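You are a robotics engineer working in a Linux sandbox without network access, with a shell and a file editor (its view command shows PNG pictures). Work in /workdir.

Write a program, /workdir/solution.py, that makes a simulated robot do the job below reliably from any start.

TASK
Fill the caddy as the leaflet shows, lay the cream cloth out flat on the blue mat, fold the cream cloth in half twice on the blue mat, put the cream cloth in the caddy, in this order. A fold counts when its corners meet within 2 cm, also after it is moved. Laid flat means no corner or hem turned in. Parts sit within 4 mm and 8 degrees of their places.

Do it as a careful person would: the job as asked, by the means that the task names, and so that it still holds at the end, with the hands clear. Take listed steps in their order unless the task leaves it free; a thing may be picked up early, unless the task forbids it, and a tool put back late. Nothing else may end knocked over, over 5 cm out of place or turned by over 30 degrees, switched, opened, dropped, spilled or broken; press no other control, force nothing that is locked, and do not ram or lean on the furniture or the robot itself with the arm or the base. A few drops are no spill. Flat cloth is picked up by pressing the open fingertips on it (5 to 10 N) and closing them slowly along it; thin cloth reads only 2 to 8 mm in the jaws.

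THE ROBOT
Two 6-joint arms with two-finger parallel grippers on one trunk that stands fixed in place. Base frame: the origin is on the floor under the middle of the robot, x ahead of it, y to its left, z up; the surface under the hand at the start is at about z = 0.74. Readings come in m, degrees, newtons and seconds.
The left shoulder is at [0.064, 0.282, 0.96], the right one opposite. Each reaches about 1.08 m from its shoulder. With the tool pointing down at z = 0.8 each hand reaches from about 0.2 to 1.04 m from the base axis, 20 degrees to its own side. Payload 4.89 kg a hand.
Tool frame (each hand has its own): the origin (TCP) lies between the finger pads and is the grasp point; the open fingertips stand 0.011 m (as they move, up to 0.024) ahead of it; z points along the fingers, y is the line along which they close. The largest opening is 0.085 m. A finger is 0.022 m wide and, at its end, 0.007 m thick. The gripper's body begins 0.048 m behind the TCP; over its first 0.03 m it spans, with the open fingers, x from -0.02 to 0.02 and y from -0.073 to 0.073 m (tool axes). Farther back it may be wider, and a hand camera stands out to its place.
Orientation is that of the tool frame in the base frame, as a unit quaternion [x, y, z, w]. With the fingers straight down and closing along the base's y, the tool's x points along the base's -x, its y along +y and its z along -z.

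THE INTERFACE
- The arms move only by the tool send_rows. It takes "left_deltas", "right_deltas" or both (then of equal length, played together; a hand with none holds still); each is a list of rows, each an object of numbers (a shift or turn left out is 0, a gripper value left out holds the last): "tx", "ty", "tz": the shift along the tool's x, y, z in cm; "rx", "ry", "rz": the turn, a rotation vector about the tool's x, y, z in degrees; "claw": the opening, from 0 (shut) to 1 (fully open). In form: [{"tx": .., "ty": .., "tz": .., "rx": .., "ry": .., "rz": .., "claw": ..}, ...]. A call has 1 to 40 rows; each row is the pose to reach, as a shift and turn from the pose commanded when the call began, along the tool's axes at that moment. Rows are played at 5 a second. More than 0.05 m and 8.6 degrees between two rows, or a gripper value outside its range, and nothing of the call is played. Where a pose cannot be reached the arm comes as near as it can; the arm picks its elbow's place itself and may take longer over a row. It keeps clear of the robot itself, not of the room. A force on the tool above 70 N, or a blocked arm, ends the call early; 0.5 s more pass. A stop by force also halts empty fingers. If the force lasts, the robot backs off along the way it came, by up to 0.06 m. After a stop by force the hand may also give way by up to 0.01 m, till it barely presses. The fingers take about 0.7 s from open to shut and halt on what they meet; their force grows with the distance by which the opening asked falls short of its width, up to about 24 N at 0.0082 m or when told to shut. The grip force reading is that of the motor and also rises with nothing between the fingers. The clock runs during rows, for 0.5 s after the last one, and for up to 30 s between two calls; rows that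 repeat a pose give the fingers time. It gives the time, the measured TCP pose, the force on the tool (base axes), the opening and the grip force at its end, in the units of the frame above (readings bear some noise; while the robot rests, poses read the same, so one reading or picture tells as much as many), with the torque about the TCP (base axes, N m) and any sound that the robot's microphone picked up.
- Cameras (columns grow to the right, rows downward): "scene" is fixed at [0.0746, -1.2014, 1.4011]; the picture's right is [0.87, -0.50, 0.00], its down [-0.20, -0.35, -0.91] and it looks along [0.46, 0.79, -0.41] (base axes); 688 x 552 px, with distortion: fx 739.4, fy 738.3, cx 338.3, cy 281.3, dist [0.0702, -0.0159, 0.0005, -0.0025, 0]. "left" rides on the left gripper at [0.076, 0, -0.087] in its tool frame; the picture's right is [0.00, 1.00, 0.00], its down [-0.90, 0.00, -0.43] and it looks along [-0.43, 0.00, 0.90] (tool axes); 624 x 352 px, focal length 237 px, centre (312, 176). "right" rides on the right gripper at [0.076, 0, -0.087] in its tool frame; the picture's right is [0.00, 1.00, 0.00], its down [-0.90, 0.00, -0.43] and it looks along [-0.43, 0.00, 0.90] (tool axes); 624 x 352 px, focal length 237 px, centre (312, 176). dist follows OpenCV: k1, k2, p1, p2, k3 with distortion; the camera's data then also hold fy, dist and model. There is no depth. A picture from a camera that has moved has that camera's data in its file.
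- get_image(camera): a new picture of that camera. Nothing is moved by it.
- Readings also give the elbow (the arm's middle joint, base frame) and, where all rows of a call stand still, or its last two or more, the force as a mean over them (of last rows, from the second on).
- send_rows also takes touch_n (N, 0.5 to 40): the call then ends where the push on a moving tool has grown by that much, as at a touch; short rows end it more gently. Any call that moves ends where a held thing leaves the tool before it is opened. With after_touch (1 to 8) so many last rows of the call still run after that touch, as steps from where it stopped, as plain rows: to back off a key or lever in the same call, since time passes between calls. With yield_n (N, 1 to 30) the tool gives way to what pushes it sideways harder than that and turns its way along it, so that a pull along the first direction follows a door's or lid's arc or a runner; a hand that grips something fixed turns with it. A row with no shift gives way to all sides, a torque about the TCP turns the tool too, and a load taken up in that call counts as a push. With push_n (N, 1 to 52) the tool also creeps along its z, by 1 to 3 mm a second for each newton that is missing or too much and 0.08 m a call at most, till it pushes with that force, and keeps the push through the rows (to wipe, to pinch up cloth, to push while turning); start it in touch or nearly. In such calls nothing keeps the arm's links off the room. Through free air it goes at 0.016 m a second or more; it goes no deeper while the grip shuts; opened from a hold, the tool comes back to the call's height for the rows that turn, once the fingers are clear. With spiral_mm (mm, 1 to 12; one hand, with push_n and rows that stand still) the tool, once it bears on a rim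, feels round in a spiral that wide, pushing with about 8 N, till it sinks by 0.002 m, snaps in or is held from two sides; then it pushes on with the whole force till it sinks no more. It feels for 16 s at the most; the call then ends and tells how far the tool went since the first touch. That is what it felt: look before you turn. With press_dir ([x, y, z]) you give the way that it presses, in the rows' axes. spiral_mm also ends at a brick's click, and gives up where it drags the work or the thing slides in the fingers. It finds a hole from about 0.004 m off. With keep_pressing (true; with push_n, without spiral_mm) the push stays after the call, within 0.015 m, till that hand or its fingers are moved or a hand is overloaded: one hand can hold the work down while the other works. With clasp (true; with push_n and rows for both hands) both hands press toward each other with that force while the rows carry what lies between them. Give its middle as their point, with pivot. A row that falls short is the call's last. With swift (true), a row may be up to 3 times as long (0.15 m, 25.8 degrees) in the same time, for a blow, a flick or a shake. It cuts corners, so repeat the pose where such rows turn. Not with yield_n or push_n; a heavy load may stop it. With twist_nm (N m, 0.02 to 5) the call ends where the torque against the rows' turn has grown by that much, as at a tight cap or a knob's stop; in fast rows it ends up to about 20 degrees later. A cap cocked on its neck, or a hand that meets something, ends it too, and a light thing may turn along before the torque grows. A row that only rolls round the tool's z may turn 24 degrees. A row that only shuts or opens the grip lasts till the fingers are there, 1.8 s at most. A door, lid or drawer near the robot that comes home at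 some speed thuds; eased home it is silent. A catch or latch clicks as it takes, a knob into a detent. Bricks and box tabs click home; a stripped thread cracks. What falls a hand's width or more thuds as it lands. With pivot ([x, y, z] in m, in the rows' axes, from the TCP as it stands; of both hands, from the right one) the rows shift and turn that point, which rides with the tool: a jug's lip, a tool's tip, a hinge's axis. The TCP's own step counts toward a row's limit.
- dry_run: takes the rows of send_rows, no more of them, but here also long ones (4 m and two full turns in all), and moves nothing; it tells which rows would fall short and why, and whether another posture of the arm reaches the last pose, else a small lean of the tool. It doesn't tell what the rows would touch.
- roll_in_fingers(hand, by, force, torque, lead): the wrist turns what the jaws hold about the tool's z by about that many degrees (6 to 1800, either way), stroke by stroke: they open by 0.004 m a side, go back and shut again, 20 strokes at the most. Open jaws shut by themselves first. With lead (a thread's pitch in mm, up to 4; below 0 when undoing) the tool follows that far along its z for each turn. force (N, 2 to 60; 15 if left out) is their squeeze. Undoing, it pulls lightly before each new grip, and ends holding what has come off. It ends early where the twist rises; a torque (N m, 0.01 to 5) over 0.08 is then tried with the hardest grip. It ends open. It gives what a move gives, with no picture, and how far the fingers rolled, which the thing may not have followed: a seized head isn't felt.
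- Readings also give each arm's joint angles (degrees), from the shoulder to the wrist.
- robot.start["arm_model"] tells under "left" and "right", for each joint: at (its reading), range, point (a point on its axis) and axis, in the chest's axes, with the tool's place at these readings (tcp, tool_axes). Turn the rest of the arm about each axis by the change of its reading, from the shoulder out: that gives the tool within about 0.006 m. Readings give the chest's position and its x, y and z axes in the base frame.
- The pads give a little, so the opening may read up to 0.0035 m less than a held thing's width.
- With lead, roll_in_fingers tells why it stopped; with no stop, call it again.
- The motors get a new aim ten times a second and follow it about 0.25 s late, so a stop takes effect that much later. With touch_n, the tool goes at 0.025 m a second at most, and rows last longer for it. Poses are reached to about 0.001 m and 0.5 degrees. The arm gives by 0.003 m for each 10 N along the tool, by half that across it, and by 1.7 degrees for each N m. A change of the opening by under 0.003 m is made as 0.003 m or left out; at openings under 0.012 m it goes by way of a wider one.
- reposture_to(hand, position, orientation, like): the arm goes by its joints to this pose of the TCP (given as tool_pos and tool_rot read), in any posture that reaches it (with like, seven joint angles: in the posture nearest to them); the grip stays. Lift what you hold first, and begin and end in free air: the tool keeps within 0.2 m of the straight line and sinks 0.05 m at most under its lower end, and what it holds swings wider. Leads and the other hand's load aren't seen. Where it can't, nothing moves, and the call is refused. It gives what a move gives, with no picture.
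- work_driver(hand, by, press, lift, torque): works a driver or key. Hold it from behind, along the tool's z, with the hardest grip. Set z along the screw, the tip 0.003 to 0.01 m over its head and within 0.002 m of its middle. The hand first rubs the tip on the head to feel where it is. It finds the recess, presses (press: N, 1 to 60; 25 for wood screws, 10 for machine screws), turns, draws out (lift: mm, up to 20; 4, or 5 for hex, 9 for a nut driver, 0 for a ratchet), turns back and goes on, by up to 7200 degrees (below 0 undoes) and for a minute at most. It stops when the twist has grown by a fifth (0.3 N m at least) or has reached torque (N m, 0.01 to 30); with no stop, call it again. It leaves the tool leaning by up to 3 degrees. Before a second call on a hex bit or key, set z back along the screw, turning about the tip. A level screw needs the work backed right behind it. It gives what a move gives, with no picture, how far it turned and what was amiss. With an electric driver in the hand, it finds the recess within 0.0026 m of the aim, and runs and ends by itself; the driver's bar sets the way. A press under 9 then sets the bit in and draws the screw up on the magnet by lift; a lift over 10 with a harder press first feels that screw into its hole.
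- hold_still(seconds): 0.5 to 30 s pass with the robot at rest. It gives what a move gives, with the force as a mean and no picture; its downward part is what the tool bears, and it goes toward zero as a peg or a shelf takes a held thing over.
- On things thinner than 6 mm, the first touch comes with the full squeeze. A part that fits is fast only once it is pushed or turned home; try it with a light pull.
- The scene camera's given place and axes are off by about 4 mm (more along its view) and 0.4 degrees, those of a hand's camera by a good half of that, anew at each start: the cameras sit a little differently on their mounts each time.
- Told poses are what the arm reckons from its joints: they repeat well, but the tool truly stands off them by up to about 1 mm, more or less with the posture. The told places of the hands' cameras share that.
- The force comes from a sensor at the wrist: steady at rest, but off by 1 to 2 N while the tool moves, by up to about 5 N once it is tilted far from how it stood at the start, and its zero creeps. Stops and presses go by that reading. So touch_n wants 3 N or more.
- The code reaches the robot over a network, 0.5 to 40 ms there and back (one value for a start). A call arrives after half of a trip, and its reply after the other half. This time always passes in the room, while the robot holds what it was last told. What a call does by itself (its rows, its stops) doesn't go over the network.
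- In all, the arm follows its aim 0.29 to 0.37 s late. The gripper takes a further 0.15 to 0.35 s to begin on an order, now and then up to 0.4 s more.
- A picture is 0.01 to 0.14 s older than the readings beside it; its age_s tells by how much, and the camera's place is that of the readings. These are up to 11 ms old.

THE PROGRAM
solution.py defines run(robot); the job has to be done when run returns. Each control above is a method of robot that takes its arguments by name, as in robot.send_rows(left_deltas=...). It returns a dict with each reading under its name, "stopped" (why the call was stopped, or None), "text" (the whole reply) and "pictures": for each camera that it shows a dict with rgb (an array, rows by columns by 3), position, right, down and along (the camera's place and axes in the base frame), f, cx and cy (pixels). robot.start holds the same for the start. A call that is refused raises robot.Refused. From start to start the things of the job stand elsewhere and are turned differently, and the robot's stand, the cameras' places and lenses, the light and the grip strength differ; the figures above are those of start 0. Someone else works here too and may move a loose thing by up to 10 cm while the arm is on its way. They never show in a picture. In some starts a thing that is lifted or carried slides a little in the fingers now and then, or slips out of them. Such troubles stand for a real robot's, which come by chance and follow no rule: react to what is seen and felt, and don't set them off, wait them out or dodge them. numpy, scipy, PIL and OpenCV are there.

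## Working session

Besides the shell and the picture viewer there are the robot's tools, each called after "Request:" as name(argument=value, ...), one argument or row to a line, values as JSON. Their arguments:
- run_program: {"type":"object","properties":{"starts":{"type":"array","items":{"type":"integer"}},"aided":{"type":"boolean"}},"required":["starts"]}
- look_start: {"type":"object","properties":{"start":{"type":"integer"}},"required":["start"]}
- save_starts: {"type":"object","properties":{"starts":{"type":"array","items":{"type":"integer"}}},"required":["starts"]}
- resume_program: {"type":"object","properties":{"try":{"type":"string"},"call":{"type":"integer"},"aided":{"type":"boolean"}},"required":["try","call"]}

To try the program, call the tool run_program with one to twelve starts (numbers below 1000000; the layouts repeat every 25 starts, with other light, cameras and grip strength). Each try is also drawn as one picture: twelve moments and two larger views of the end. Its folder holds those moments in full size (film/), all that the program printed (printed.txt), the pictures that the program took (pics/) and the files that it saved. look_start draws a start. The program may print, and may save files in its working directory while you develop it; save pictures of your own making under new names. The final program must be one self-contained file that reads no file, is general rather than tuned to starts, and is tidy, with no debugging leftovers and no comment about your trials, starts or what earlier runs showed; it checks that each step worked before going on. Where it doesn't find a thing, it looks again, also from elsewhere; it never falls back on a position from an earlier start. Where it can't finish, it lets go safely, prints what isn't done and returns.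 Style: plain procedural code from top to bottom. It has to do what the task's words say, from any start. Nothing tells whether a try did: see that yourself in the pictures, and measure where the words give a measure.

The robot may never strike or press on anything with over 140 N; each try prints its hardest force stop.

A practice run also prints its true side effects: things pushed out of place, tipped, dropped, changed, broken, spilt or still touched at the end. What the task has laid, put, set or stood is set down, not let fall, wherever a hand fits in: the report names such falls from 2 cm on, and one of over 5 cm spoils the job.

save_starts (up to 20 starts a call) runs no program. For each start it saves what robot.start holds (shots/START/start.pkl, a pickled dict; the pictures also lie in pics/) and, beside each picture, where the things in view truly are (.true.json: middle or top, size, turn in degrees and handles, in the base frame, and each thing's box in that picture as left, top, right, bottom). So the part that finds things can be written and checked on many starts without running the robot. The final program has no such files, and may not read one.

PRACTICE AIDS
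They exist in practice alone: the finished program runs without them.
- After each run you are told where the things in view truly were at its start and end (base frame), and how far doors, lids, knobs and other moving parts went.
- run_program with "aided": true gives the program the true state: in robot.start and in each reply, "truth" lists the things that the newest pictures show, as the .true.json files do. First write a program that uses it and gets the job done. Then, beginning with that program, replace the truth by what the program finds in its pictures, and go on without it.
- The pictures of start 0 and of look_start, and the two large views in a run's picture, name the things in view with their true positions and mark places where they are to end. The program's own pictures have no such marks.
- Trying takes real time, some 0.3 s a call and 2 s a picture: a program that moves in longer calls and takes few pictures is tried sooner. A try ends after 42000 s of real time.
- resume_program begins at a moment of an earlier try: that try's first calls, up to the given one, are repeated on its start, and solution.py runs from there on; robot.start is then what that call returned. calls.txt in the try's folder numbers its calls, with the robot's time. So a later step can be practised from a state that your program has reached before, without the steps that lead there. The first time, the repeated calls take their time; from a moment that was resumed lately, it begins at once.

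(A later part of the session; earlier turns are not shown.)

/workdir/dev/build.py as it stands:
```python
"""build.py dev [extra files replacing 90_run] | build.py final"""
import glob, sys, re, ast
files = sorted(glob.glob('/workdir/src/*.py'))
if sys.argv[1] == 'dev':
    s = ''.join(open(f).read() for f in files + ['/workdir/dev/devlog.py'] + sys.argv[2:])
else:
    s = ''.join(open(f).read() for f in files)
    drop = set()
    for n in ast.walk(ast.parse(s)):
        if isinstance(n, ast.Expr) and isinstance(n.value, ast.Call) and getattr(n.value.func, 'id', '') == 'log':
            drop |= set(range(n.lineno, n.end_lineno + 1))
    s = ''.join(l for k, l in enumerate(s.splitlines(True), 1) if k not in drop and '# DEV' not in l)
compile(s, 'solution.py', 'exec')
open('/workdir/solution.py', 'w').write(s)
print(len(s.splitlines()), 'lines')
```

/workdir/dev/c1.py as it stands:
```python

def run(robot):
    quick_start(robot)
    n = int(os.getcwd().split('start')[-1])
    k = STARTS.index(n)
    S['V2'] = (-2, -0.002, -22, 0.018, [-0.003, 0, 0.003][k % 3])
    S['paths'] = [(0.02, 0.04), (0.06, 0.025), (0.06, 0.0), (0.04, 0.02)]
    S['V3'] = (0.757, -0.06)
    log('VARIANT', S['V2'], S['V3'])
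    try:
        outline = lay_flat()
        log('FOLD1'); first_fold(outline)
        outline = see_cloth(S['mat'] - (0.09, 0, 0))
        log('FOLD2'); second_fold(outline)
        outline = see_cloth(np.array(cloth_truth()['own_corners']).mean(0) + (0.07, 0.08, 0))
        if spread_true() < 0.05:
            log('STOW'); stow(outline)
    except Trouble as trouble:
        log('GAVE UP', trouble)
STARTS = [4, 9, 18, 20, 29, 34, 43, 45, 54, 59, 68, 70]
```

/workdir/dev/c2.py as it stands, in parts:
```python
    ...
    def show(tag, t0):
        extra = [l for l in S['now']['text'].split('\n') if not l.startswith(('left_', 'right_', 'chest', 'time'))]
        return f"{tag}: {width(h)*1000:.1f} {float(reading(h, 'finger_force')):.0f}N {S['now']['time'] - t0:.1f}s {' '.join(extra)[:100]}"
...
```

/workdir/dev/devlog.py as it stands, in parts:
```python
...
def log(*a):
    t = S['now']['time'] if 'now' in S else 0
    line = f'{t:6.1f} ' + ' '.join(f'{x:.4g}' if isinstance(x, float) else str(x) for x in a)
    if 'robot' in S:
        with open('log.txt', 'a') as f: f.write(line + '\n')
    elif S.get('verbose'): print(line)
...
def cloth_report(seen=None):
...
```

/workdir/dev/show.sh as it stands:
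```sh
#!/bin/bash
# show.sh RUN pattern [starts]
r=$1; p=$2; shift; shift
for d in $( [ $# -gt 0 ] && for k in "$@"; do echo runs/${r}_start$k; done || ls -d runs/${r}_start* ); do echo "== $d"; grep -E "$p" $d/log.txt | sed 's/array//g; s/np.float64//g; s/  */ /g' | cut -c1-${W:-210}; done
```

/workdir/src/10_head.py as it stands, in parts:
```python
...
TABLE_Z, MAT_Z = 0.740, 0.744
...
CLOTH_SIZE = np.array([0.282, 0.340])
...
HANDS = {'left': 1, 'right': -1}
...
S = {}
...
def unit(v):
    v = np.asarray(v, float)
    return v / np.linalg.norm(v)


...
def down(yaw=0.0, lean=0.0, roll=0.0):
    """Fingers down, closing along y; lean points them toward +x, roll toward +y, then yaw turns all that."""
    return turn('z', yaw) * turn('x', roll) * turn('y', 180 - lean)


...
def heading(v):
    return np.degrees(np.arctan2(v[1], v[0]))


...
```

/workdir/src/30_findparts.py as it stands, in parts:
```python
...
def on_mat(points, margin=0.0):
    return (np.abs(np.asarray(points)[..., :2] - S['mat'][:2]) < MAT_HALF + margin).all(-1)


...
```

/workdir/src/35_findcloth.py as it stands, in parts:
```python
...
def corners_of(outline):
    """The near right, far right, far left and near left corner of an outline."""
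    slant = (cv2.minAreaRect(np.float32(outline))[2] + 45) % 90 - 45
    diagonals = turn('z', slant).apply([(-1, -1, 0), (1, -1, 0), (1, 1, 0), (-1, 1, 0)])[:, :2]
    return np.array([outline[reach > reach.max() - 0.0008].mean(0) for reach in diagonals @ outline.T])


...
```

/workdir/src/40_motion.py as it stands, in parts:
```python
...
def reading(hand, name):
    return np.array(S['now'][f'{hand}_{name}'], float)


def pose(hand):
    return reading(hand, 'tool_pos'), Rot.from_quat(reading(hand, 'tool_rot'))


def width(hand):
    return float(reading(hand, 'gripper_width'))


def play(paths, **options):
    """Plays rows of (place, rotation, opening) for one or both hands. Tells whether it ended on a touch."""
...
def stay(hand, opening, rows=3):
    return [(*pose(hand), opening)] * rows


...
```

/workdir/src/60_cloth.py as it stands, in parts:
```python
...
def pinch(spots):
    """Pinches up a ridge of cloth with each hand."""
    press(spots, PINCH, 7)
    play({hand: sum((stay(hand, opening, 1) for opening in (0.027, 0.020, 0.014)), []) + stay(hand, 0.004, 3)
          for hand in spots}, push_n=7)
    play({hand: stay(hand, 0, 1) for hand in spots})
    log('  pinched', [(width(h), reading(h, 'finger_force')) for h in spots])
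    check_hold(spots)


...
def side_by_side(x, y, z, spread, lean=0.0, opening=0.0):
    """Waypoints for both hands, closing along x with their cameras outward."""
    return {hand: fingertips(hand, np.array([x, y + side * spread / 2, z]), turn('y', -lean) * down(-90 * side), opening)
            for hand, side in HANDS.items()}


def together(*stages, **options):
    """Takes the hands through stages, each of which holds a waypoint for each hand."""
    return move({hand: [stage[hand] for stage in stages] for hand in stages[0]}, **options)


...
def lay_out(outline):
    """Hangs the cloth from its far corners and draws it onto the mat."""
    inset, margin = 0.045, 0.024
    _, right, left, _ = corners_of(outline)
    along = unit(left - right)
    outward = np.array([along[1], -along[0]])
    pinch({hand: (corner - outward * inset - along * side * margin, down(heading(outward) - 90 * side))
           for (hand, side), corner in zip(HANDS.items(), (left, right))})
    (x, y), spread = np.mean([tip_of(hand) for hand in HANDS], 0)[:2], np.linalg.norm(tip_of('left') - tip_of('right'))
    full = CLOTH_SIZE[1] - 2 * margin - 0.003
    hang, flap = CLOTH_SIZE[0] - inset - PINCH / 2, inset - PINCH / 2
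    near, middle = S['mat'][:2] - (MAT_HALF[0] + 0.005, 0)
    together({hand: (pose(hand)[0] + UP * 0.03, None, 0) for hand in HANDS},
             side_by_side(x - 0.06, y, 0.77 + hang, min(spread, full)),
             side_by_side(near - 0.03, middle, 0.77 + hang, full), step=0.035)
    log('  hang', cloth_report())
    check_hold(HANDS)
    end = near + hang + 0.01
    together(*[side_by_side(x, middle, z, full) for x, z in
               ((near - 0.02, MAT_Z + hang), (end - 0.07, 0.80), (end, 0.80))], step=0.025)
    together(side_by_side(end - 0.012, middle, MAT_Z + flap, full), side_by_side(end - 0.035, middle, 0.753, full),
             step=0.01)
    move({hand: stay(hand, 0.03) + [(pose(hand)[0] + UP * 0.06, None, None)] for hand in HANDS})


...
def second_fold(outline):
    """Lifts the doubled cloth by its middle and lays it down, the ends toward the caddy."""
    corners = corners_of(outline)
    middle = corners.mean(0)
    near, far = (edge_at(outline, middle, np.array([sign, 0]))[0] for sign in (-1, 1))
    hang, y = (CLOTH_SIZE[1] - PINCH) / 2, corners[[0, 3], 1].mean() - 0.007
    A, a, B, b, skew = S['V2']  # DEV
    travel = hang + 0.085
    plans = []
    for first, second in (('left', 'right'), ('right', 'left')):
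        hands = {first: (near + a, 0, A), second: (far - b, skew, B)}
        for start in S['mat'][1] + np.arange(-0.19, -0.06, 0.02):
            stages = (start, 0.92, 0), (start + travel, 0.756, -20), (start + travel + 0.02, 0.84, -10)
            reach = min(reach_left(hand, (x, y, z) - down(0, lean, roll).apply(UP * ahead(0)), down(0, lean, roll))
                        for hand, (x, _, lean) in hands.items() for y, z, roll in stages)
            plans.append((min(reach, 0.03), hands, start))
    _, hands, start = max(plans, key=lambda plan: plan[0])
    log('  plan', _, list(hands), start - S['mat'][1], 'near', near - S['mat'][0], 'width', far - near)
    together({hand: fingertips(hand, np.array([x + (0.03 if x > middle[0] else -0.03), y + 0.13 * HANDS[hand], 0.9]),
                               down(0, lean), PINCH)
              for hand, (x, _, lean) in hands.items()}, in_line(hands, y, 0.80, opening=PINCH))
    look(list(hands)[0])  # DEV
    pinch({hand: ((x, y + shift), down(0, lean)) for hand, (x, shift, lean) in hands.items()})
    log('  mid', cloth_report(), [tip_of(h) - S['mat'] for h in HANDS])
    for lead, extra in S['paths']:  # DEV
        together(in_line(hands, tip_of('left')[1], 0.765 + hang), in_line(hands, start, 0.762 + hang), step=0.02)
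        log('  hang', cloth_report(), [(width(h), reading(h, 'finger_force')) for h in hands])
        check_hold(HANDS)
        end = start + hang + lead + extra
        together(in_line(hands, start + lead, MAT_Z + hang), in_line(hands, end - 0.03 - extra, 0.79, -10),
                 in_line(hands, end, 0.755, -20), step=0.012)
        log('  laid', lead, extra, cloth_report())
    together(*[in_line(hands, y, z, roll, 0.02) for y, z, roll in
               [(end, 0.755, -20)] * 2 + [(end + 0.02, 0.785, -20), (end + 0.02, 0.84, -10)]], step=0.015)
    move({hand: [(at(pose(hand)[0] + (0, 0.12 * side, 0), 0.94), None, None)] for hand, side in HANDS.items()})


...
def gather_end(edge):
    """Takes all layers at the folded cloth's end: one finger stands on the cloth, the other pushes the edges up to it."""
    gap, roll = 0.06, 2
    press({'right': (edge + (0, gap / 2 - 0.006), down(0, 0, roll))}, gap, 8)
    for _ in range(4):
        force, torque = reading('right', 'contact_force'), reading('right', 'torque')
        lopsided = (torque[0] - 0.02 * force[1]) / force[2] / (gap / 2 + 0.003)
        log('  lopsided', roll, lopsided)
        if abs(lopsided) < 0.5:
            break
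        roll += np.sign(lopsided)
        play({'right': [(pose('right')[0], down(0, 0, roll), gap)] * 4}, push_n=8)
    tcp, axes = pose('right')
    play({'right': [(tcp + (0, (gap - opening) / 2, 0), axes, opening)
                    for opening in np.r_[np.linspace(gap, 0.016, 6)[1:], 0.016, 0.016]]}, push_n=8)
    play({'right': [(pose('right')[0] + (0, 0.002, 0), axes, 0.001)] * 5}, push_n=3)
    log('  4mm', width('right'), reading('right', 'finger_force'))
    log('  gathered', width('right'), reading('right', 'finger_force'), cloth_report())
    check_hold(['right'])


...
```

```bash
cd /workdir && W=200 dev/show.sh 044 'pinched|cloth|hang|GAVE|short' 68 59 | cut -c1-170 | head -24;  W=200 dev/show.sh 044 'pinched|cloth|hang' 18 43 | awk '/==/{n=0} n++<6' | cut -c1-170
```

```text
== runs/044_start68
 27.4 cloth 0.0819 true [[-228, 195, -46], [20, 175, 1], [34, 516, -3], [-231, 535, -29]] open 0.96 top 0.745 sides 253 341 267 340 seen-true [[13, -5], [0, 0], [-1, -1],
 36.2 pinched [(0.0015, (42.4)), (0.0019, (42.6))]
 40.7 hang true [[-243, -159, 17], [-206, -170, 218], [-210, 158, 190], [-237, 180, 24]] open 0.15 top 1.0 sides 205 329 170 339
 51.6 cloth 0.06688 true [[-167, -161, 1], [33, -171, 2], [43, 157, 0], [-159, 181, 1]] open 0.75 top 0.778 sides 200 328 203 342 seen-true [[0, 1], [-1, 1], [7, -2], [0,
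 64.1 cloth 0.08798 true [[-154, -157, 1], [123, -175, 1], [107, 159, 1], [-142, 184, 1]] open 0.97 top 0.756 sides 278 334 250 341 seen-true [[-1, 0], [1, 1], [14, -1], 
 77.2 cloth 0.08797 true [[-136, -154, 1], [143, -171, 1], [127, 161, 1], [-123, 187, 1]] open 0.97 top 0.756 sides 280 332 251 341 seen-true [[0, 1], [0, 1], [13, 0], [1
 89.7 cloth 0.08758 true [[-117, -150, 1], [162, -167, 1], [145, 165, 1], [-104, 191, 1]] open 0.97 top 0.756 sides 280 332 250 341 seen-true [[0, 0], [0, 1], [14, 0], [0
 98.4 pinched [(0.0015, (42.7)), (0.0015, (42.4))]
 102.3 hang true [[-234, -129, 22], [-208, -170, 216], [-206, 160, 198], [-229, 210, 58]] open 0.16 top 1.001 sides 200 330 150 341
 113.5 cloth 0.06162 true [[-157, -132, 1], [37, -167, 1], [41, 161, 1], [-127, 208, 1]] open 0.69 top 0.768 sides 197 328 174 341 seen-true [[-1, 1], [0, 1], [7, -1], [0
 127.7 cloth 0.08701 true [[-121, -145, 1], [155, -168, 1], [143, 166, 1], [-105, 195, 1]] open 0.96 top 0.756 sides 277 334 250 340 seen-true [[0, 0], [0, 0], [15, -1], 
 131.2 short left [0.0032 0.0011 0.0148] time: 131.2
 131.2 GAVE UP the left hand fell short of its goal
== runs/044_start59
 26.5 cloth 0.08944 true [[-236, 220, -25], [33, 185, 1], [66, 524, -3], [-214, 559, -3]] open 1.0 top 0.746 sides 273 341 282 340 seen-true [[21, -4], [0, 1], [-1, 0], [
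 38.9 pinched [(0.0028, (3.8)), (0.0, (29.7))]
 38.9 GAVE UP the cloth is not in the fingers
== runs/044_start18
 28.3 cloth 0.08256 true [[-228, 195, -46], [20, 175, 1], [34, 516, -3], [-231, 535, -29]] open 0.96 top 0.745 sides 253 341 267 340 seen-true [[13, -32], [0, 2], [-1, 0]
 36.4 pinched [(0.0016, (26.7)), (0.0019, (27.1))]
 41.0 hang true [[-222, -145, 15], [-217, -170, 214], [-179, 156, 227], [-229, 195, 38]] open 0.12 top 0.998 sides 201 328 199 341
 51.6 cloth 0.06413 true [[-162, -150, 1], [35, -168, 3], [34, 165, 3], [-151, 191, 1]] open 0.72 top 0.757 sides 198 333 187 341 seen-true [[-1, 1], [-1, 1], [-5, 8], [1
 63.3 cloth 0.09065 true [[-152, -156, 1], [128, -168, 1], [132, 167, 1], [-148, 185, 1]] open 1.0 top 0.754 sides 280 335 281 341 seen-true [[0, 2], [0, 2], [-1, -1], [0
== runs/044_start43
 27.3 cloth 0.08229 true [[-228, 195, -46], [20, 175, 1], [34, 516, -3], [-231, 535, -29]] open 0.96 top 0.745 sides 253 341 267 340 seen-true [[13, -5], [0, 0], [-1, 1],
 40.3 pinched [(0.0032, (3.3)), (0.002, (29.9))]
 45.0 hang true [[-222, -155, 16], [-210, -171, 217], [-187, 152, 219], [-219, 185, 28]] open 0.11 top 1.0 sides 202 324 196 340
 55.8 cloth 0.0664 true [[-166, -153, 1], [35, -165, 1], [49, 158, 1], [-152, 189, 1]] open 0.74 top 0.765 sides 201 323 203 342 seen-true [[0, 1], [0, 0], [1, -1], [0, -
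 68.4 cloth 0.09084 true [[-154, -159, 1], [127, -167, 1], [125, 171, 1], [-154, 182, 1]] open 1.0 top 0.758 sides 281 338 279 341 seen-true [[0, 1], [0, 1], [1, 0], [1, 
```

```bash
cd /workdir
python3 - <<'E'
p='src/60_cloth.py'; s=open(p).read()
s=s.replace("""for opening in (0.027, 0.020, 0.014)), []) + stay(hand, 0.004, 3)
          for hand in spots}, push_n=7)
""","""for opening in (0.027, 0.020, 0.0135)), []) + stay(hand, 0.007, 4)
          for hand in spots}, push_n=7)
    log('  7mm', [(width(h), reading(h, 'finger_force')) for h in spots])
""")
s=s.replace("""    play({'right': [(pose('right')[0] + (0, 0.002, 0), axes, 0.001)] * 5}, push_n=3)
    log('  4mm', width('right'), reading('right', 'finger_force'))
""","""    play({'right': [(pose('right')[0] + (0, 0.002, 0), axes, 0.009)] * 4}, push_n=4)
    log('  9mm', width('right'), reading('right', 'finger_force'))
    play({'right': stay('right', 0, 1)})
""")
s=s.replace("""    for lead, extra in S['paths']:  # DEV
""","""    for lead, extra, pull in S['paths']:  # DEV
        hands = {hand: (x + (pull if x > middle[0] else 0), shift, lean) for hand, (x, shift, lean) in hands.items()}
""")
s=s.replace("log('  laid', lead, extra, cloth_report())","log('  laid', pull, extra, cloth_report())")
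s=s.replace("travel = hang + 0.085","travel = hang + 0.06")
s=s.replace("""    together(*[side_by_side(x, middle, z, full) for x, z in
               ((near - 0.02, MAT_Z + hang), (end - 0.07, 0.80), (end, 0.80))], step=0.025)
    together(side_by_side(end - 0.012, middle, MAT_Z + flap, full), side_by_side(end - 0.035, middle, 0.753, full),
             step=0.01)
""","""    together(*[side_by_side(x, middle, z, full, lean) for x, z, lean in
               ((near - 0.02, MAT_Z + hang, 0), (end - 0.07, 0.805, 10), (end, 0.805, 25))], step=0.025)
    together(side_by_side(end - 0.025, middle, MAT_Z + flap, full, 25), side_by_side(end - 0.045, middle, 0.754, full, 10),
             step=0.01)
""")
s=s.replace("""    inset, margin = 0.045, 0.024
    _, right, left, _ = corners_of(outline)
    along = unit(left - right)
    outward = np.array([along[1], -along[0]])
    pinch({hand: (corner - outward * inset - along * side * margin, down(heading(outward) - 90 * side))
           for (hand, side), corner in zip(HANDS.items(), (left, right))})
""","""    inset = 0.045
    _, right, left, _ = corners_of(outline)
    along = unit(left - right)
    outward = np.array([along[1], -along[0]])
    spots, full = {}, CLOTH_SIZE[1] - 0.003
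    for (hand, side), corner in zip(HANDS.items(), (left, right)):
        for margin in (0.024, 0.03, 0.018, 0.036, 0.042, 0.048, 0.054):
            spots[hand] = corner - outward * inset - along * side * margin, down(heading(outward) - 90 * side)
            if on_mat(spots[hand][0], 0.014) == on_mat(spots[hand][0], -0.006):
                break
        full -= margin
    pinch(spots)
""")
s=s.replace("    full = CLOTH_SIZE[1] - 2 * margin - 0.003\n","")
open(p,'w').write(s)
p='dev/c1.py'; s=open(p).read()
import re
s=re.sub(r"S\['V2'\] = .*\n.*\n","S['V2'] = (-2, -0.002, -22, 0.018, [-0.004, 0, 0.004][k % 3])\n    S['paths'] = [(0.02, 0.04, 0), (0.02, 0.04, 0.004), (0.02, 0.04, 0.003)]\n",s)
s=re.sub(r"STARTS = .*","STARTS = [4, 9, 18, 20, 22, 3, 34, 43, 29, 47, 68, 45]",s)
open(p,'w').write(s)
E
python3 dev/build.py dev dev/c1.py
cat > dev/f2.sh <<'E'
#!/bin/bash
r=$1; shift
W=190 dev/show.sh $r 'VARIANT|FOLD2|[79]mm|pinched|mid |laid [0-9.]* [0-9.]* (at|true)|cloth .*(at |PAIRS)|END|gathered|GAVE' "$@" | awk '/==/{p=0;h=0;printf "      %s ",$2} /VARIANT/{$1=$2="";print} /GAVE/{print;next} /FOLD2/{p=1;next} /[79]mm/{if(p)printf "%s",$0; next} p' | sed 's/true.*PAIRS/PAIRS/; s/ \[(\[-0.*//; s/at \[[^]]*\] //; s/top 0.//; s/^ *[0-9]*\.[0-9] / /; s/[(),]//g'
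E
chmod +x dev/f2.sh
```

```text
1420 lines
```

Request:
run_program(
  starts=[4,9,18,20,22,3,34,43,29,47,68,45],
  aided=true,
)

```text
start 4: the program ran to its end; ended at 77 s after 42 calls; force stops 0; side effects: care leaflet is still touched; pressing cloth is still touched; picture: runs/045_start4/film.png
truly, at the start (base frame, m): blue starch bottle middle [0.716, 0.271, 0.803], turned 68.0 degrees; yellow stain stick middle [0.926, 0.381, 0.786], turned 6.0 degrees; round clothes brush middle [0.797, 0.227, 0.793], turned 91.0 degrees; green lint roll middle [0.858, 0.297, 0.79], turned -24.0 degrees; orange stopper middle [0.736, 0.377, 0.752], turned -155.0 degrees; cream cloth middle [0.567, 0.287, 0.739], its own corners [[0.445, 0.455, 0.701], [0.443, 0.12, 0.715], [0.709, 0.124, 0.745], [0.696, 0.456, 0.741]], 94% lying open; blue mat top [0.675, -0.055, 0.744], turned -90.0 degrees; caddy top [0.623, -0.425, 0.744], turned -90.0 degrees; caddy middle [0.66, -0.425, 0.772], turned -90.0 degrees
truly, at the end (base frame, m): blue starch bottle middle [0.716, 0.271, 0.803], turned 68.0 degrees; yellow stain stick middle [0.926, 0.381, 0.786], turned 6.0 degrees; round clothes brush middle [0.797, 0.227, 0.793], turned 91.0 degrees; green lint roll middle [0.858, 0.297, 0.79], turned -24.0 degrees; cream cloth middle [0.857, -0.193, 0.747], its own corners [[0.642, -0.147, 0.745], [0.911, -0.298, 0.741], [0.98, -0.321, 0.75], [0.866, -0.011, 0.742]], 56% lying open; blue mat top [0.675, -0.055, 0.744], turned -90.0 degrees; caddy top [0.623, -0.425, 0.744], turned -90.0 degrees; leaflet middle [1.067, -0.036, 0.873], turned -95.0 degrees; caddy middle [0.66, -0.425, 0.772], turned -90.0 degrees

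start 9: the program ran to its end; ended at 142 s after 65 calls; force stops 0; side effects: none; picture: runs/045_start9/film.png
truly, at the start (base frame, m): blue starch bottle middle [0.924, 0.105, 0.803], turned -161.0 degrees; yellow stain stick middle [0.784, 0.079, 0.786], turned 73.0 degrees; round clothes brush middle [0.828, 0.219, 0.793], turned -81.0 degrees; green lint roll middle [0.817, 0.144, 0.79], turned 40.0 degrees; orange stopper middle [0.915, 0.241, 0.752], turned -5.0 degrees; cream cloth middle [0.639, 0.214, 0.74], its own corners [[0.511, 0.404, 0.741], [0.489, 0.065, 0.719], [0.758, 0.03, 0.745], [0.791, 0.369, 0.741]], 100% lying open; blue mat top [0.725, -0.155, 0.744], turned -90.0 degrees; caddy top [0.673, -0.525, 0.744], turned -90.0 degrees
truly, at the end (base frame, m): blue starch bottle middle [0.924, 0.105, 0.803], turned -161.0 degrees; yellow stain stick middle [0.784, 0.079, 0.786], turned 72.0 degrees; round clothes brush middle [0.828, 0.219, 0.793], turned -81.0 degrees; green lint roll middle [0.817, 0.144, 0.79], turned 40.0 degrees; orange stopper middle [0.915, 0.241, 0.752], turned -5.0 degrees; cream cloth middle [0.642, -0.119, 0.749], its own corners [[0.57, -0.194, 0.745], [0.613, -0.22, 0.745], [0.581, -0.21, 0.745], [0.577, -0.2, 0.746]], 29% lying open; blue mat top [0.725, -0.155, 0.744], turned -90.0 degrees; caddy top [0.673, -0.525, 0.744], turned -90.0 degrees; caddy middle [0.71, -0.525, 0.772], turned -90.0 degrees; leaflet middle [1.049, -0.188, 0.873], turned -94.0 degrees

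start 18: the program ran to its end; ended at 171 s after 75 calls; force stops 0; side effects: none; picture: runs/045_start18/film.png
truly, at the start (base frame, m): blue starch bottle middle [0.941, 0.138, 0.803], turned 56.0 degrees; yellow stain stick middle [0.891, 0.354, 0.786], turned -137.0 degrees; round clothes brush middle [0.9, 0.267, 0.793], turned 124.0 degrees; green lint roll middle [0.96, 0.354, 0.79], turned 3.0 degrees; orange stopper middle [0.848, 0.174, 0.752], turned -172.0 degrees; cream cloth middle [0.667, 0.247, 0.739], its own corners [[0.544, 0.43, 0.715], [0.547, 0.09, 0.698], [0.795, 0.07, 0.745], [0.809, 0.411, 0.741]], 96% lying open; blue mat top [0.775, -0.105, 0.744], turned -90.0 degrees; caddy top [0.723, -0.475, 0.744], turned -90.0 degrees
truly, at the end (base frame, m): blue starch bottle middle [0.941, 0.138, 0.803], turned 56.0 degrees; yellow stain stick middle [0.891, 0.354, 0.786], turned -137.0 degrees; round clothes brush middle [0.9, 0.267, 0.793], turned 124.0 degrees; green lint roll middle [0.96, 0.354, 0.79], turned 3.0 degrees; orange stopper middle [0.848, 0.174, 0.752], turned -172.0 degrees; cream cloth middle [0.723, -0.49, 0.752], its own corners [[0.659, -0.558, 0.746], [0.677, -0.557, 0.749], [0.671, -0.56, 0.746], [0.671, -0.559, 0.745]], 23% lying open; blue mat top [0.775, -0.105, 0.744], turned -90.0 degrees; caddy top [0.723, -0.475, 0.744], turned -90.0 degrees; caddy middle [0.76, -0.475, 0.772], turned -90.0 degrees

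start 20: the program ran to its end; ended at 139 s after 64 calls; force stops 0; side effects: none; picture: runs/045_start20/film.png
truly, at the start (base frame, m): blue starch bottle middle [0.93, 0.282, 0.803], turned 66.0 degrees; yellow stain stick middle [0.836, 0.348, 0.786], turned -12.0 degrees; round clothes brush middle [1.017, 0.3, 0.793], turned 179.0 degrees; green lint roll middle [0.861, 0.459, 0.79], turned 57.0 degrees; orange stopper middle [0.775, 0.333, 0.752], turned 77.0 degrees; cream cloth middle [0.623, 0.387, 0.74], its own corners [[0.493, 0.566, 0.716], [0.491, 0.226, 0.713], [0.757, 0.215, 0.745], [0.761, 0.555, 0.741]], 100% lying open; blue mat top [0.725, 0.045, 0.744], turned -90.0 degrees; caddy top [0.673, -0.325, 0.744], turned -90.0 degrees; caddy middle [0.71, -0.325, 0.772], turned -90.0 degrees
truly, at the end (base frame, m): blue starch bottle middle [0.93, 0.282, 0.803], turned 66.0 degrees; yellow stain stick middle [0.836, 0.348, 0.786], turned -12.0 degrees; round clothes brush middle [1.017, 0.3, 0.793], turned 179.0 degrees; green lint roll middle [0.861, 0.459, 0.79], turned 57.0 degrees; orange stopper middle [0.775, 0.333, 0.752], turned 77.0 degrees; cream cloth middle [0.658, 0.109, 0.75], its own corners [[0.558, 0.035, 0.745], [0.59, 0.034, 0.745], [0.653, 0.012, 0.745], [0.668, 0.037, 0.745]], 31% lying open; blue mat top [0.725, 0.045, 0.744], turned -90.0 degrees; caddy top [0.673, -0.325, 0.744], turned -90.0 degrees; caddy middle [0.71, -0.325, 0.772], turned -90.0 degrees; leaflet middle [1.063, -0.058, 0.873], turned -86.0 degrees

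start 22: the program ran to its end; ended at 172 s after 75 calls; force stops 0; side effects: none; picture: runs/045_start22/film.png
truly, at the start (base frame, m): blue starch bottle middle [0.719, 0.116, 0.803], turned -119.0 degrees; yellow stain stick middle [0.725, 0.19, 0.786], turned -103.0 degrees; round clothes brush middle [0.732, 0.266, 0.793], turned 7.0 degrees; green lint roll middle [0.911, 0.003, 0.79], turned 108.0 degrees; orange stopper middle [0.818, 0.143, 0.752], turned -146.0 degrees; cream cloth middle [0.53, 0.192, 0.74], its own corners [[0.394, 0.366, 0.717], [0.391, 0.026, 0.73], [0.669, 0.022, 0.745], [0.664, 0.364, 0.741]], 100% lying open; blue mat top [0.625, -0.155, 0.744], turned -90.0 degrees; caddy top [0.573, -0.525, 0.744], turned -90.0 degrees; caddy middle [0.61, -0.525, 0.772], turned -90.0 degrees
truly, at the end (base frame, m): blue starch bottle middle [0.719, 0.116, 0.803], turned -119.0 degrees; yellow stain stick middle [0.725, 0.19, 0.786], turned -103.0 degrees; round clothes brush middle [0.732, 0.266, 0.793], turned 7.0 degrees; green lint roll middle [0.911, 0.003, 0.79], turned 108.0 degrees; orange stopper middle [0.818, 0.143, 0.752], turned -146.0 degrees; cream cloth middle [0.573, -0.539, 0.752], its own corners [[0.509, -0.61, 0.746], [0.531, -0.62, 0.746], [0.524, -0.613, 0.746], [0.522, -0.612, 0.746]], 24% lying open; blue mat top [0.625, -0.155, 0.744], turned -90.0 degrees; caddy top [0.573, -0.525, 0.744], turned -90.0 degrees; caddy middle [0.61, -0.525, 0.772], turned -90.0 degrees; leaflet middle [0.933, -0.306, 0.873], turned -102.0 degrees

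start 3: the program ran to its end; ended at 47 s after 30 calls; force stops 0; side effects: pressing cloth is still touched; picture: runs/045_start3/film.png
truly, at the start (base frame, m): blue starch bottle middle [0.954, 0.144, 0.803], turned -94.0 degrees; yellow stain stick middle [0.859, 0.247, 0.786], turned 133.0 degrees; round clothes brush middle [0.648, 0.442, 0.793], turned -176.0 degrees; green lint roll middle [0.838, 0.319, 0.79], turned -29.0 degrees; orange stopper middle [0.938, 0.276, 0.752], turned 30.0 degrees; cream cloth middle [0.638, 0.274, 0.752], its own corners [[0.55, 0.393, 0.743], [0.557, 0.166, 0.741], [0.689, 0.156, 0.741], [0.715, 0.388, 0.741]], 41% lying open; blue mat top [0.725, -0.055, 0.744], turned -90.0 degrees; caddy top [0.673, -0.425, 0.744], turned -90.0 degrees; caddy middle [0.71, -0.425, 0.772], turned -90.0 degrees
truly, at the end (base frame, m): blue starch bottle middle [0.954, 0.144, 0.803], turned -94.0 degrees; yellow stain stick middle [0.859, 0.247, 0.786], turned 133.0 degrees; round clothes brush middle [0.648, 0.442, 0.793], turned -176.0 degrees; green lint roll middle [0.838, 0.319, 0.79], turned -29.0 degrees; orange stopper middle [0.938, 0.276, 0.752], turned 30.0 degrees; cream cloth middle [0.739, 0.326, 0.746], its own corners [[0.635, 0.453, 0.749], [0.637, 0.155, 0.741], [0.82, 0.172, 0.747], [0.831, 0.489, 0.741]], 68% lying open; blue mat top [0.725, -0.055, 0.744], turned -90.0 degrees; caddy top [0.673, -0.425, 0.744], turned -90.0 degrees; leaflet middle [1.066, -0.131, 0.873], turned -103.0 degrees

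start 34: the program ran to its end; ended at 172 s after 76 calls; force stops 0; side effects: none; picture: runs/045_start34/film.png
truly, at the start (base frame, m): blue starch bottle middle [0.924, 0.105, 0.803], turned -161.0 degrees; yellow stain stick middle [0.784, 0.079, 0.786], turned 73.0 degrees; round clothes brush middle [0.828, 0.219, 0.793], turned -81.0 degrees; green lint roll middle [0.817, 0.144, 0.79], turned 40.0 degrees; orange stopper middle [0.915, 0.241, 0.752], turned -5.0 degrees; cream cloth middle [0.639, 0.214, 0.74], its own corners [[0.511, 0.404, 0.741], [0.489, 0.065, 0.719], [0.758, 0.03, 0.745], [0.791, 0.369, 0.741]], 100% lying open; blue mat top [0.725, -0.155, 0.744], turned -90.0 degrees; caddy top [0.673, -0.525, 0.744], turned -90.0 degrees
truly, at the end (base frame, m): blue starch bottle middle [0.924, 0.105, 0.803], turned -161.0 degrees; yellow stain stick middle [0.784, 0.079, 0.786], turned 72.0 degrees; round clothes brush middle [0.828, 0.219, 0.793], turned -81.0 degrees; green lint roll middle [0.817, 0.144, 0.79], turned 40.0 degrees; orange stopper middle [0.915, 0.241, 0.752], turned -5.0 degrees; cream cloth middle [0.672, -0.535, 0.752], its own corners [[0.608, -0.612, 0.746], [0.643, -0.61, 0.746], [0.627, -0.61, 0.753], [0.624, -0.607, 0.745]], 25% lying open; blue mat top [0.725, -0.155, 0.744], turned -90.0 degrees; caddy top [0.673, -0.525, 0.744], turned -90.0 degrees; caddy middle [0.71, -0.525, 0.772], turned -90.0 degrees

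start 43: the program ran to its end; ended at 176 s after 84 calls; force stops 0; side effects: none; picture: runs/045_start43/film.png
truly, at the start (base frame, m): blue starch bottle middle [0.941, 0.137, 0.803], turned 56.0 degrees; yellow stain stick middle [0.891, 0.354, 0.786], turned -137.0 degrees; round clothes brush middle [0.9, 0.267, 0.793], turned 124.0 degrees; green lint roll middle [0.96, 0.353, 0.79], turned 3.0 degrees; orange stopper middle [0.848, 0.174, 0.752], turned -172.0 degrees; cream cloth middle [0.668, 0.247, 0.739], its own corners [[0.544, 0.43, 0.715], [0.547, 0.09, 0.698], [0.795, 0.07, 0.745], [0.809, 0.411, 0.741]], 96% lying open; blue mat top [0.775, -0.105, 0.744], turned -90.0 degrees; caddy top [0.723, -0.475, 0.744], turned -90.0 degrees
truly, at the end (base frame, m): blue starch bottle middle [1.019, 0.153, 0.761], turned 101.0 degrees; yellow stain stick middle [0.891, 0.354, 0.786], turned -137.0 degrees; round clothes brush middle [0.9, 0.267, 0.793], turned 124.0 degrees; green lint roll middle [0.96, 0.353, 0.79], turned 3.0 degrees; orange stopper middle [0.848, 0.174, 0.752], turned -172.0 degrees; cream cloth middle [0.7, -0.432, 0.758], its own corners [[0.6, -0.324, 0.741], [0.662, -0.58, 0.746], [0.667, -0.574, 0.746], [0.659, -0.424, 0.746]], 37% lying open; blue mat top [0.775, -0.105, 0.744], turned -90.0 degrees; caddy top [0.723, -0.475, 0.744], turned -90.0 degrees; caddy middle [0.76, -0.475, 0.772], turned -90.0 degrees

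start 29: the program ran to its end; ended at 169 s after 82 calls; force stops 0; side effects: none; picture: runs/045_start29/film.png
truly, at the start (base frame, m): blue starch bottle middle [0.716, 0.271, 0.803], turned 68.0 degrees; yellow stain stick middle [0.926, 0.381, 0.786], turned 6.0 degrees; round clothes brush middle [0.797, 0.227, 0.793], turned 91.0 degrees; green lint roll middle [0.858, 0.297, 0.79], turned -24.0 degrees; orange stopper middle [0.736, 0.377, 0.752], turned -155.0 degrees; cream cloth middle [0.567, 0.287, 0.739], its own corners [[0.445, 0.455, 0.701], [0.443, 0.12, 0.715], [0.709, 0.124, 0.745], [0.696, 0.456, 0.741]], 94% lying open; blue mat top [0.675, -0.055, 0.744], turned -90.0 degrees; caddy top [0.623, -0.425, 0.744], turned -90.0 degrees; caddy middle [0.66, -0.425, 0.772], turned -90.0 degrees
truly, at the end (base frame, m): blue starch bottle middle [0.716, 0.271, 0.803], turned 68.0 degrees; yellow stain stick middle [0.926, 0.381, 0.786], turned 6.0 degrees; round clothes brush middle [0.797, 0.227, 0.793], turned 91.0 degrees; green lint roll middle [0.858, 0.297, 0.79], turned -24.0 degrees; orange stopper middle [0.736, 0.377, 0.752], turned -155.0 degrees; cream cloth middle [0.623, -0.441, 0.753], its own corners [[0.56, -0.506, 0.748], [0.578, -0.516, 0.749], [0.576, -0.513, 0.746], [0.561, -0.514, 0.75]], 24% lying open; blue mat top [0.675, -0.055, 0.744], turned -90.0 degrees; caddy top [0.623, -0.425, 0.744], turned -90.0 degrees; caddy middle [0.66, -0.425, 0.772], turned -90.0 degrees

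start 47: the program ran to its end; ended at 168 s after 76 calls; force stops 0; side effects: none; picture: runs/045_start47/film.png
truly, at the start (base frame, m): blue starch bottle middle [0.719, 0.116, 0.803], turned -119.0 degrees; yellow stain stick middle [0.725, 0.19, 0.786], turned -103.0 degrees; round clothes brush middle [0.732, 0.266, 0.793], turned 7.0 degrees; green lint roll middle [0.911, 0.003, 0.79], turned 108.0 degrees; orange stopper middle [0.818, 0.143, 0.752], turned -146.0 degrees; cream cloth middle [0.53, 0.192, 0.74], its own corners [[0.394, 0.366, 0.717], [0.391, 0.026, 0.73], [0.669, 0.022, 0.745], [0.664, 0.364, 0.741]], 100% lying open; blue mat top [0.625, -0.155, 0.744], turned -90.0 degrees; caddy top [0.573, -0.525, 0.744], turned -90.0 degrees; caddy middle [0.61, -0.525, 0.772], turned -90.0 degrees; leaflet middle [0.933, -0.306, 0.873], turned -102.0 degrees
truly, at the end (base frame, m): blue starch bottle middle [0.719, 0.116, 0.803], turned -119.0 degrees; yellow stain stick middle [0.725, 0.19, 0.786], turned -103.0 degrees; round clothes brush middle [0.732, 0.266, 0.793], turned 7.0 degrees; green lint roll middle [0.911, 0.003, 0.79], turned 108.0 degrees; orange stopper middle [0.818, 0.143, 0.752], turned -146.0 degrees; cream cloth middle [0.57, -0.536, 0.752], its own corners [[0.505, -0.616, 0.746], [0.547, -0.612, 0.746], [0.526, -0.618, 0.754], [0.505, -0.615, 0.761]], 25% lying open; blue mat top [0.625, -0.155, 0.744], turned -90.0 degrees; caddy top [0.573, -0.525, 0.744], turned -90.0 degrees; caddy middle [0.61, -0.525, 0.772], turned -90.0 degrees; leaflet middle [0.933, -0.306, 0.873], turned -102.0 degrees

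start 68: the program ran to its end; ended at 170 s after 79 calls; force stops 0; side effects: none; picture: runs/045_start68/film.png
truly, at the start (base frame, m): blue starch bottle middle [0.941, 0.137, 0.803], turned 56.0 degrees; yellow stain stick middle [0.891, 0.354, 0.786], turned -137.0 degrees; round clothes brush middle [0.9, 0.267, 0.793], turned 124.0 degrees; green lint roll middle [0.96, 0.353, 0.79], turned 3.0 degrees; orange stopper middle [0.848, 0.174, 0.752], turned -172.0 degrees; cream cloth middle [0.668, 0.247, 0.739], its own corners [[0.544, 0.43, 0.715], [0.547, 0.09, 0.698], [0.795, 0.07, 0.745], [0.809, 0.411, 0.741]], 96% lying open; blue mat top [0.775, -0.105, 0.744], turned -90.0 degrees; caddy top [0.723, -0.475, 0.744], turned -90.0 degrees
truly, at the end (base frame, m): blue starch bottle middle [0.941, 0.137, 0.803], turned 56.0 degrees; yellow stain stick middle [0.891, 0.354, 0.786], turned -137.0 degrees; round clothes brush middle [0.9, 0.267, 0.793], turned 124.0 degrees; green lint roll middle [0.96, 0.353, 0.79], turned 3.0 degrees; orange stopper middle [0.848, 0.174, 0.752], turned -172.0 degrees; cream cloth middle [0.721, -0.489, 0.755], its own corners [[0.659, -0.556, 0.745], [0.676, -0.565, 0.759], [0.68, -0.562, 0.745], [0.656, -0.563, 0.748]], 22% lying open; blue mat top [0.775, -0.105, 0.744], turned -90.0 degrees; caddy top [0.723, -0.475, 0.744], turned -90.0 degrees; caddy middle [0.76, -0.475, 0.772], turned -90.0 degrees

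start 45: the program ran to its end; ended at 171 s after 82 calls; force stops 0; side effects: none; picture: runs/045_start45/film.png
truly, at the start (base frame, m): blue starch bottle middle [0.93, 0.282, 0.803], turned 66.0 degrees; yellow stain stick middle [0.836, 0.348, 0.786], turned -12.0 degrees; round clothes brush middle [1.017, 0.3, 0.793], turned 179.0 degrees; green lint roll middle [0.861, 0.459, 0.79], turned 57.0 degrees; orange stopper middle [0.775, 0.333, 0.752], turned 77.0 degrees; cream cloth middle [0.623, 0.387, 0.74], its own corners [[0.493, 0.566, 0.716], [0.491, 0.226, 0.713], [0.757, 0.215, 0.745], [0.761, 0.555, 0.741]], 100% lying open; blue mat top [0.725, 0.045, 0.744], turned -90.0 degrees; caddy top [0.673, -0.325, 0.744], turned -90.0 degrees
truly, at the end (base frame, m): blue starch bottle middle [0.93, 0.282, 0.803], turned 66.0 degrees; yellow stain stick middle [0.836, 0.348, 0.786], turned -12.0 degrees; round clothes brush middle [1.017, 0.3, 0.793], turned 179.0 degrees; green lint roll middle [0.861, 0.459, 0.79], turned 57.0 degrees; orange stopper middle [0.775, 0.333, 0.752], turned 77.0 degrees; cream cloth middle [0.654, -0.32, 0.752], its own corners [[0.565, -0.287, 0.79], [0.628, -0.413, 0.745], [0.609, -0.418, 0.747], [0.624, -0.407, 0.745]], 30% lying open; blue mat top [0.725, 0.045, 0.744], turned -90.0 degrees; caddy top [0.673, -0.325, 0.744], turned -90.0 degrees; caddy middle [0.71, -0.325, 0.772], turned -90.0 degrees
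```

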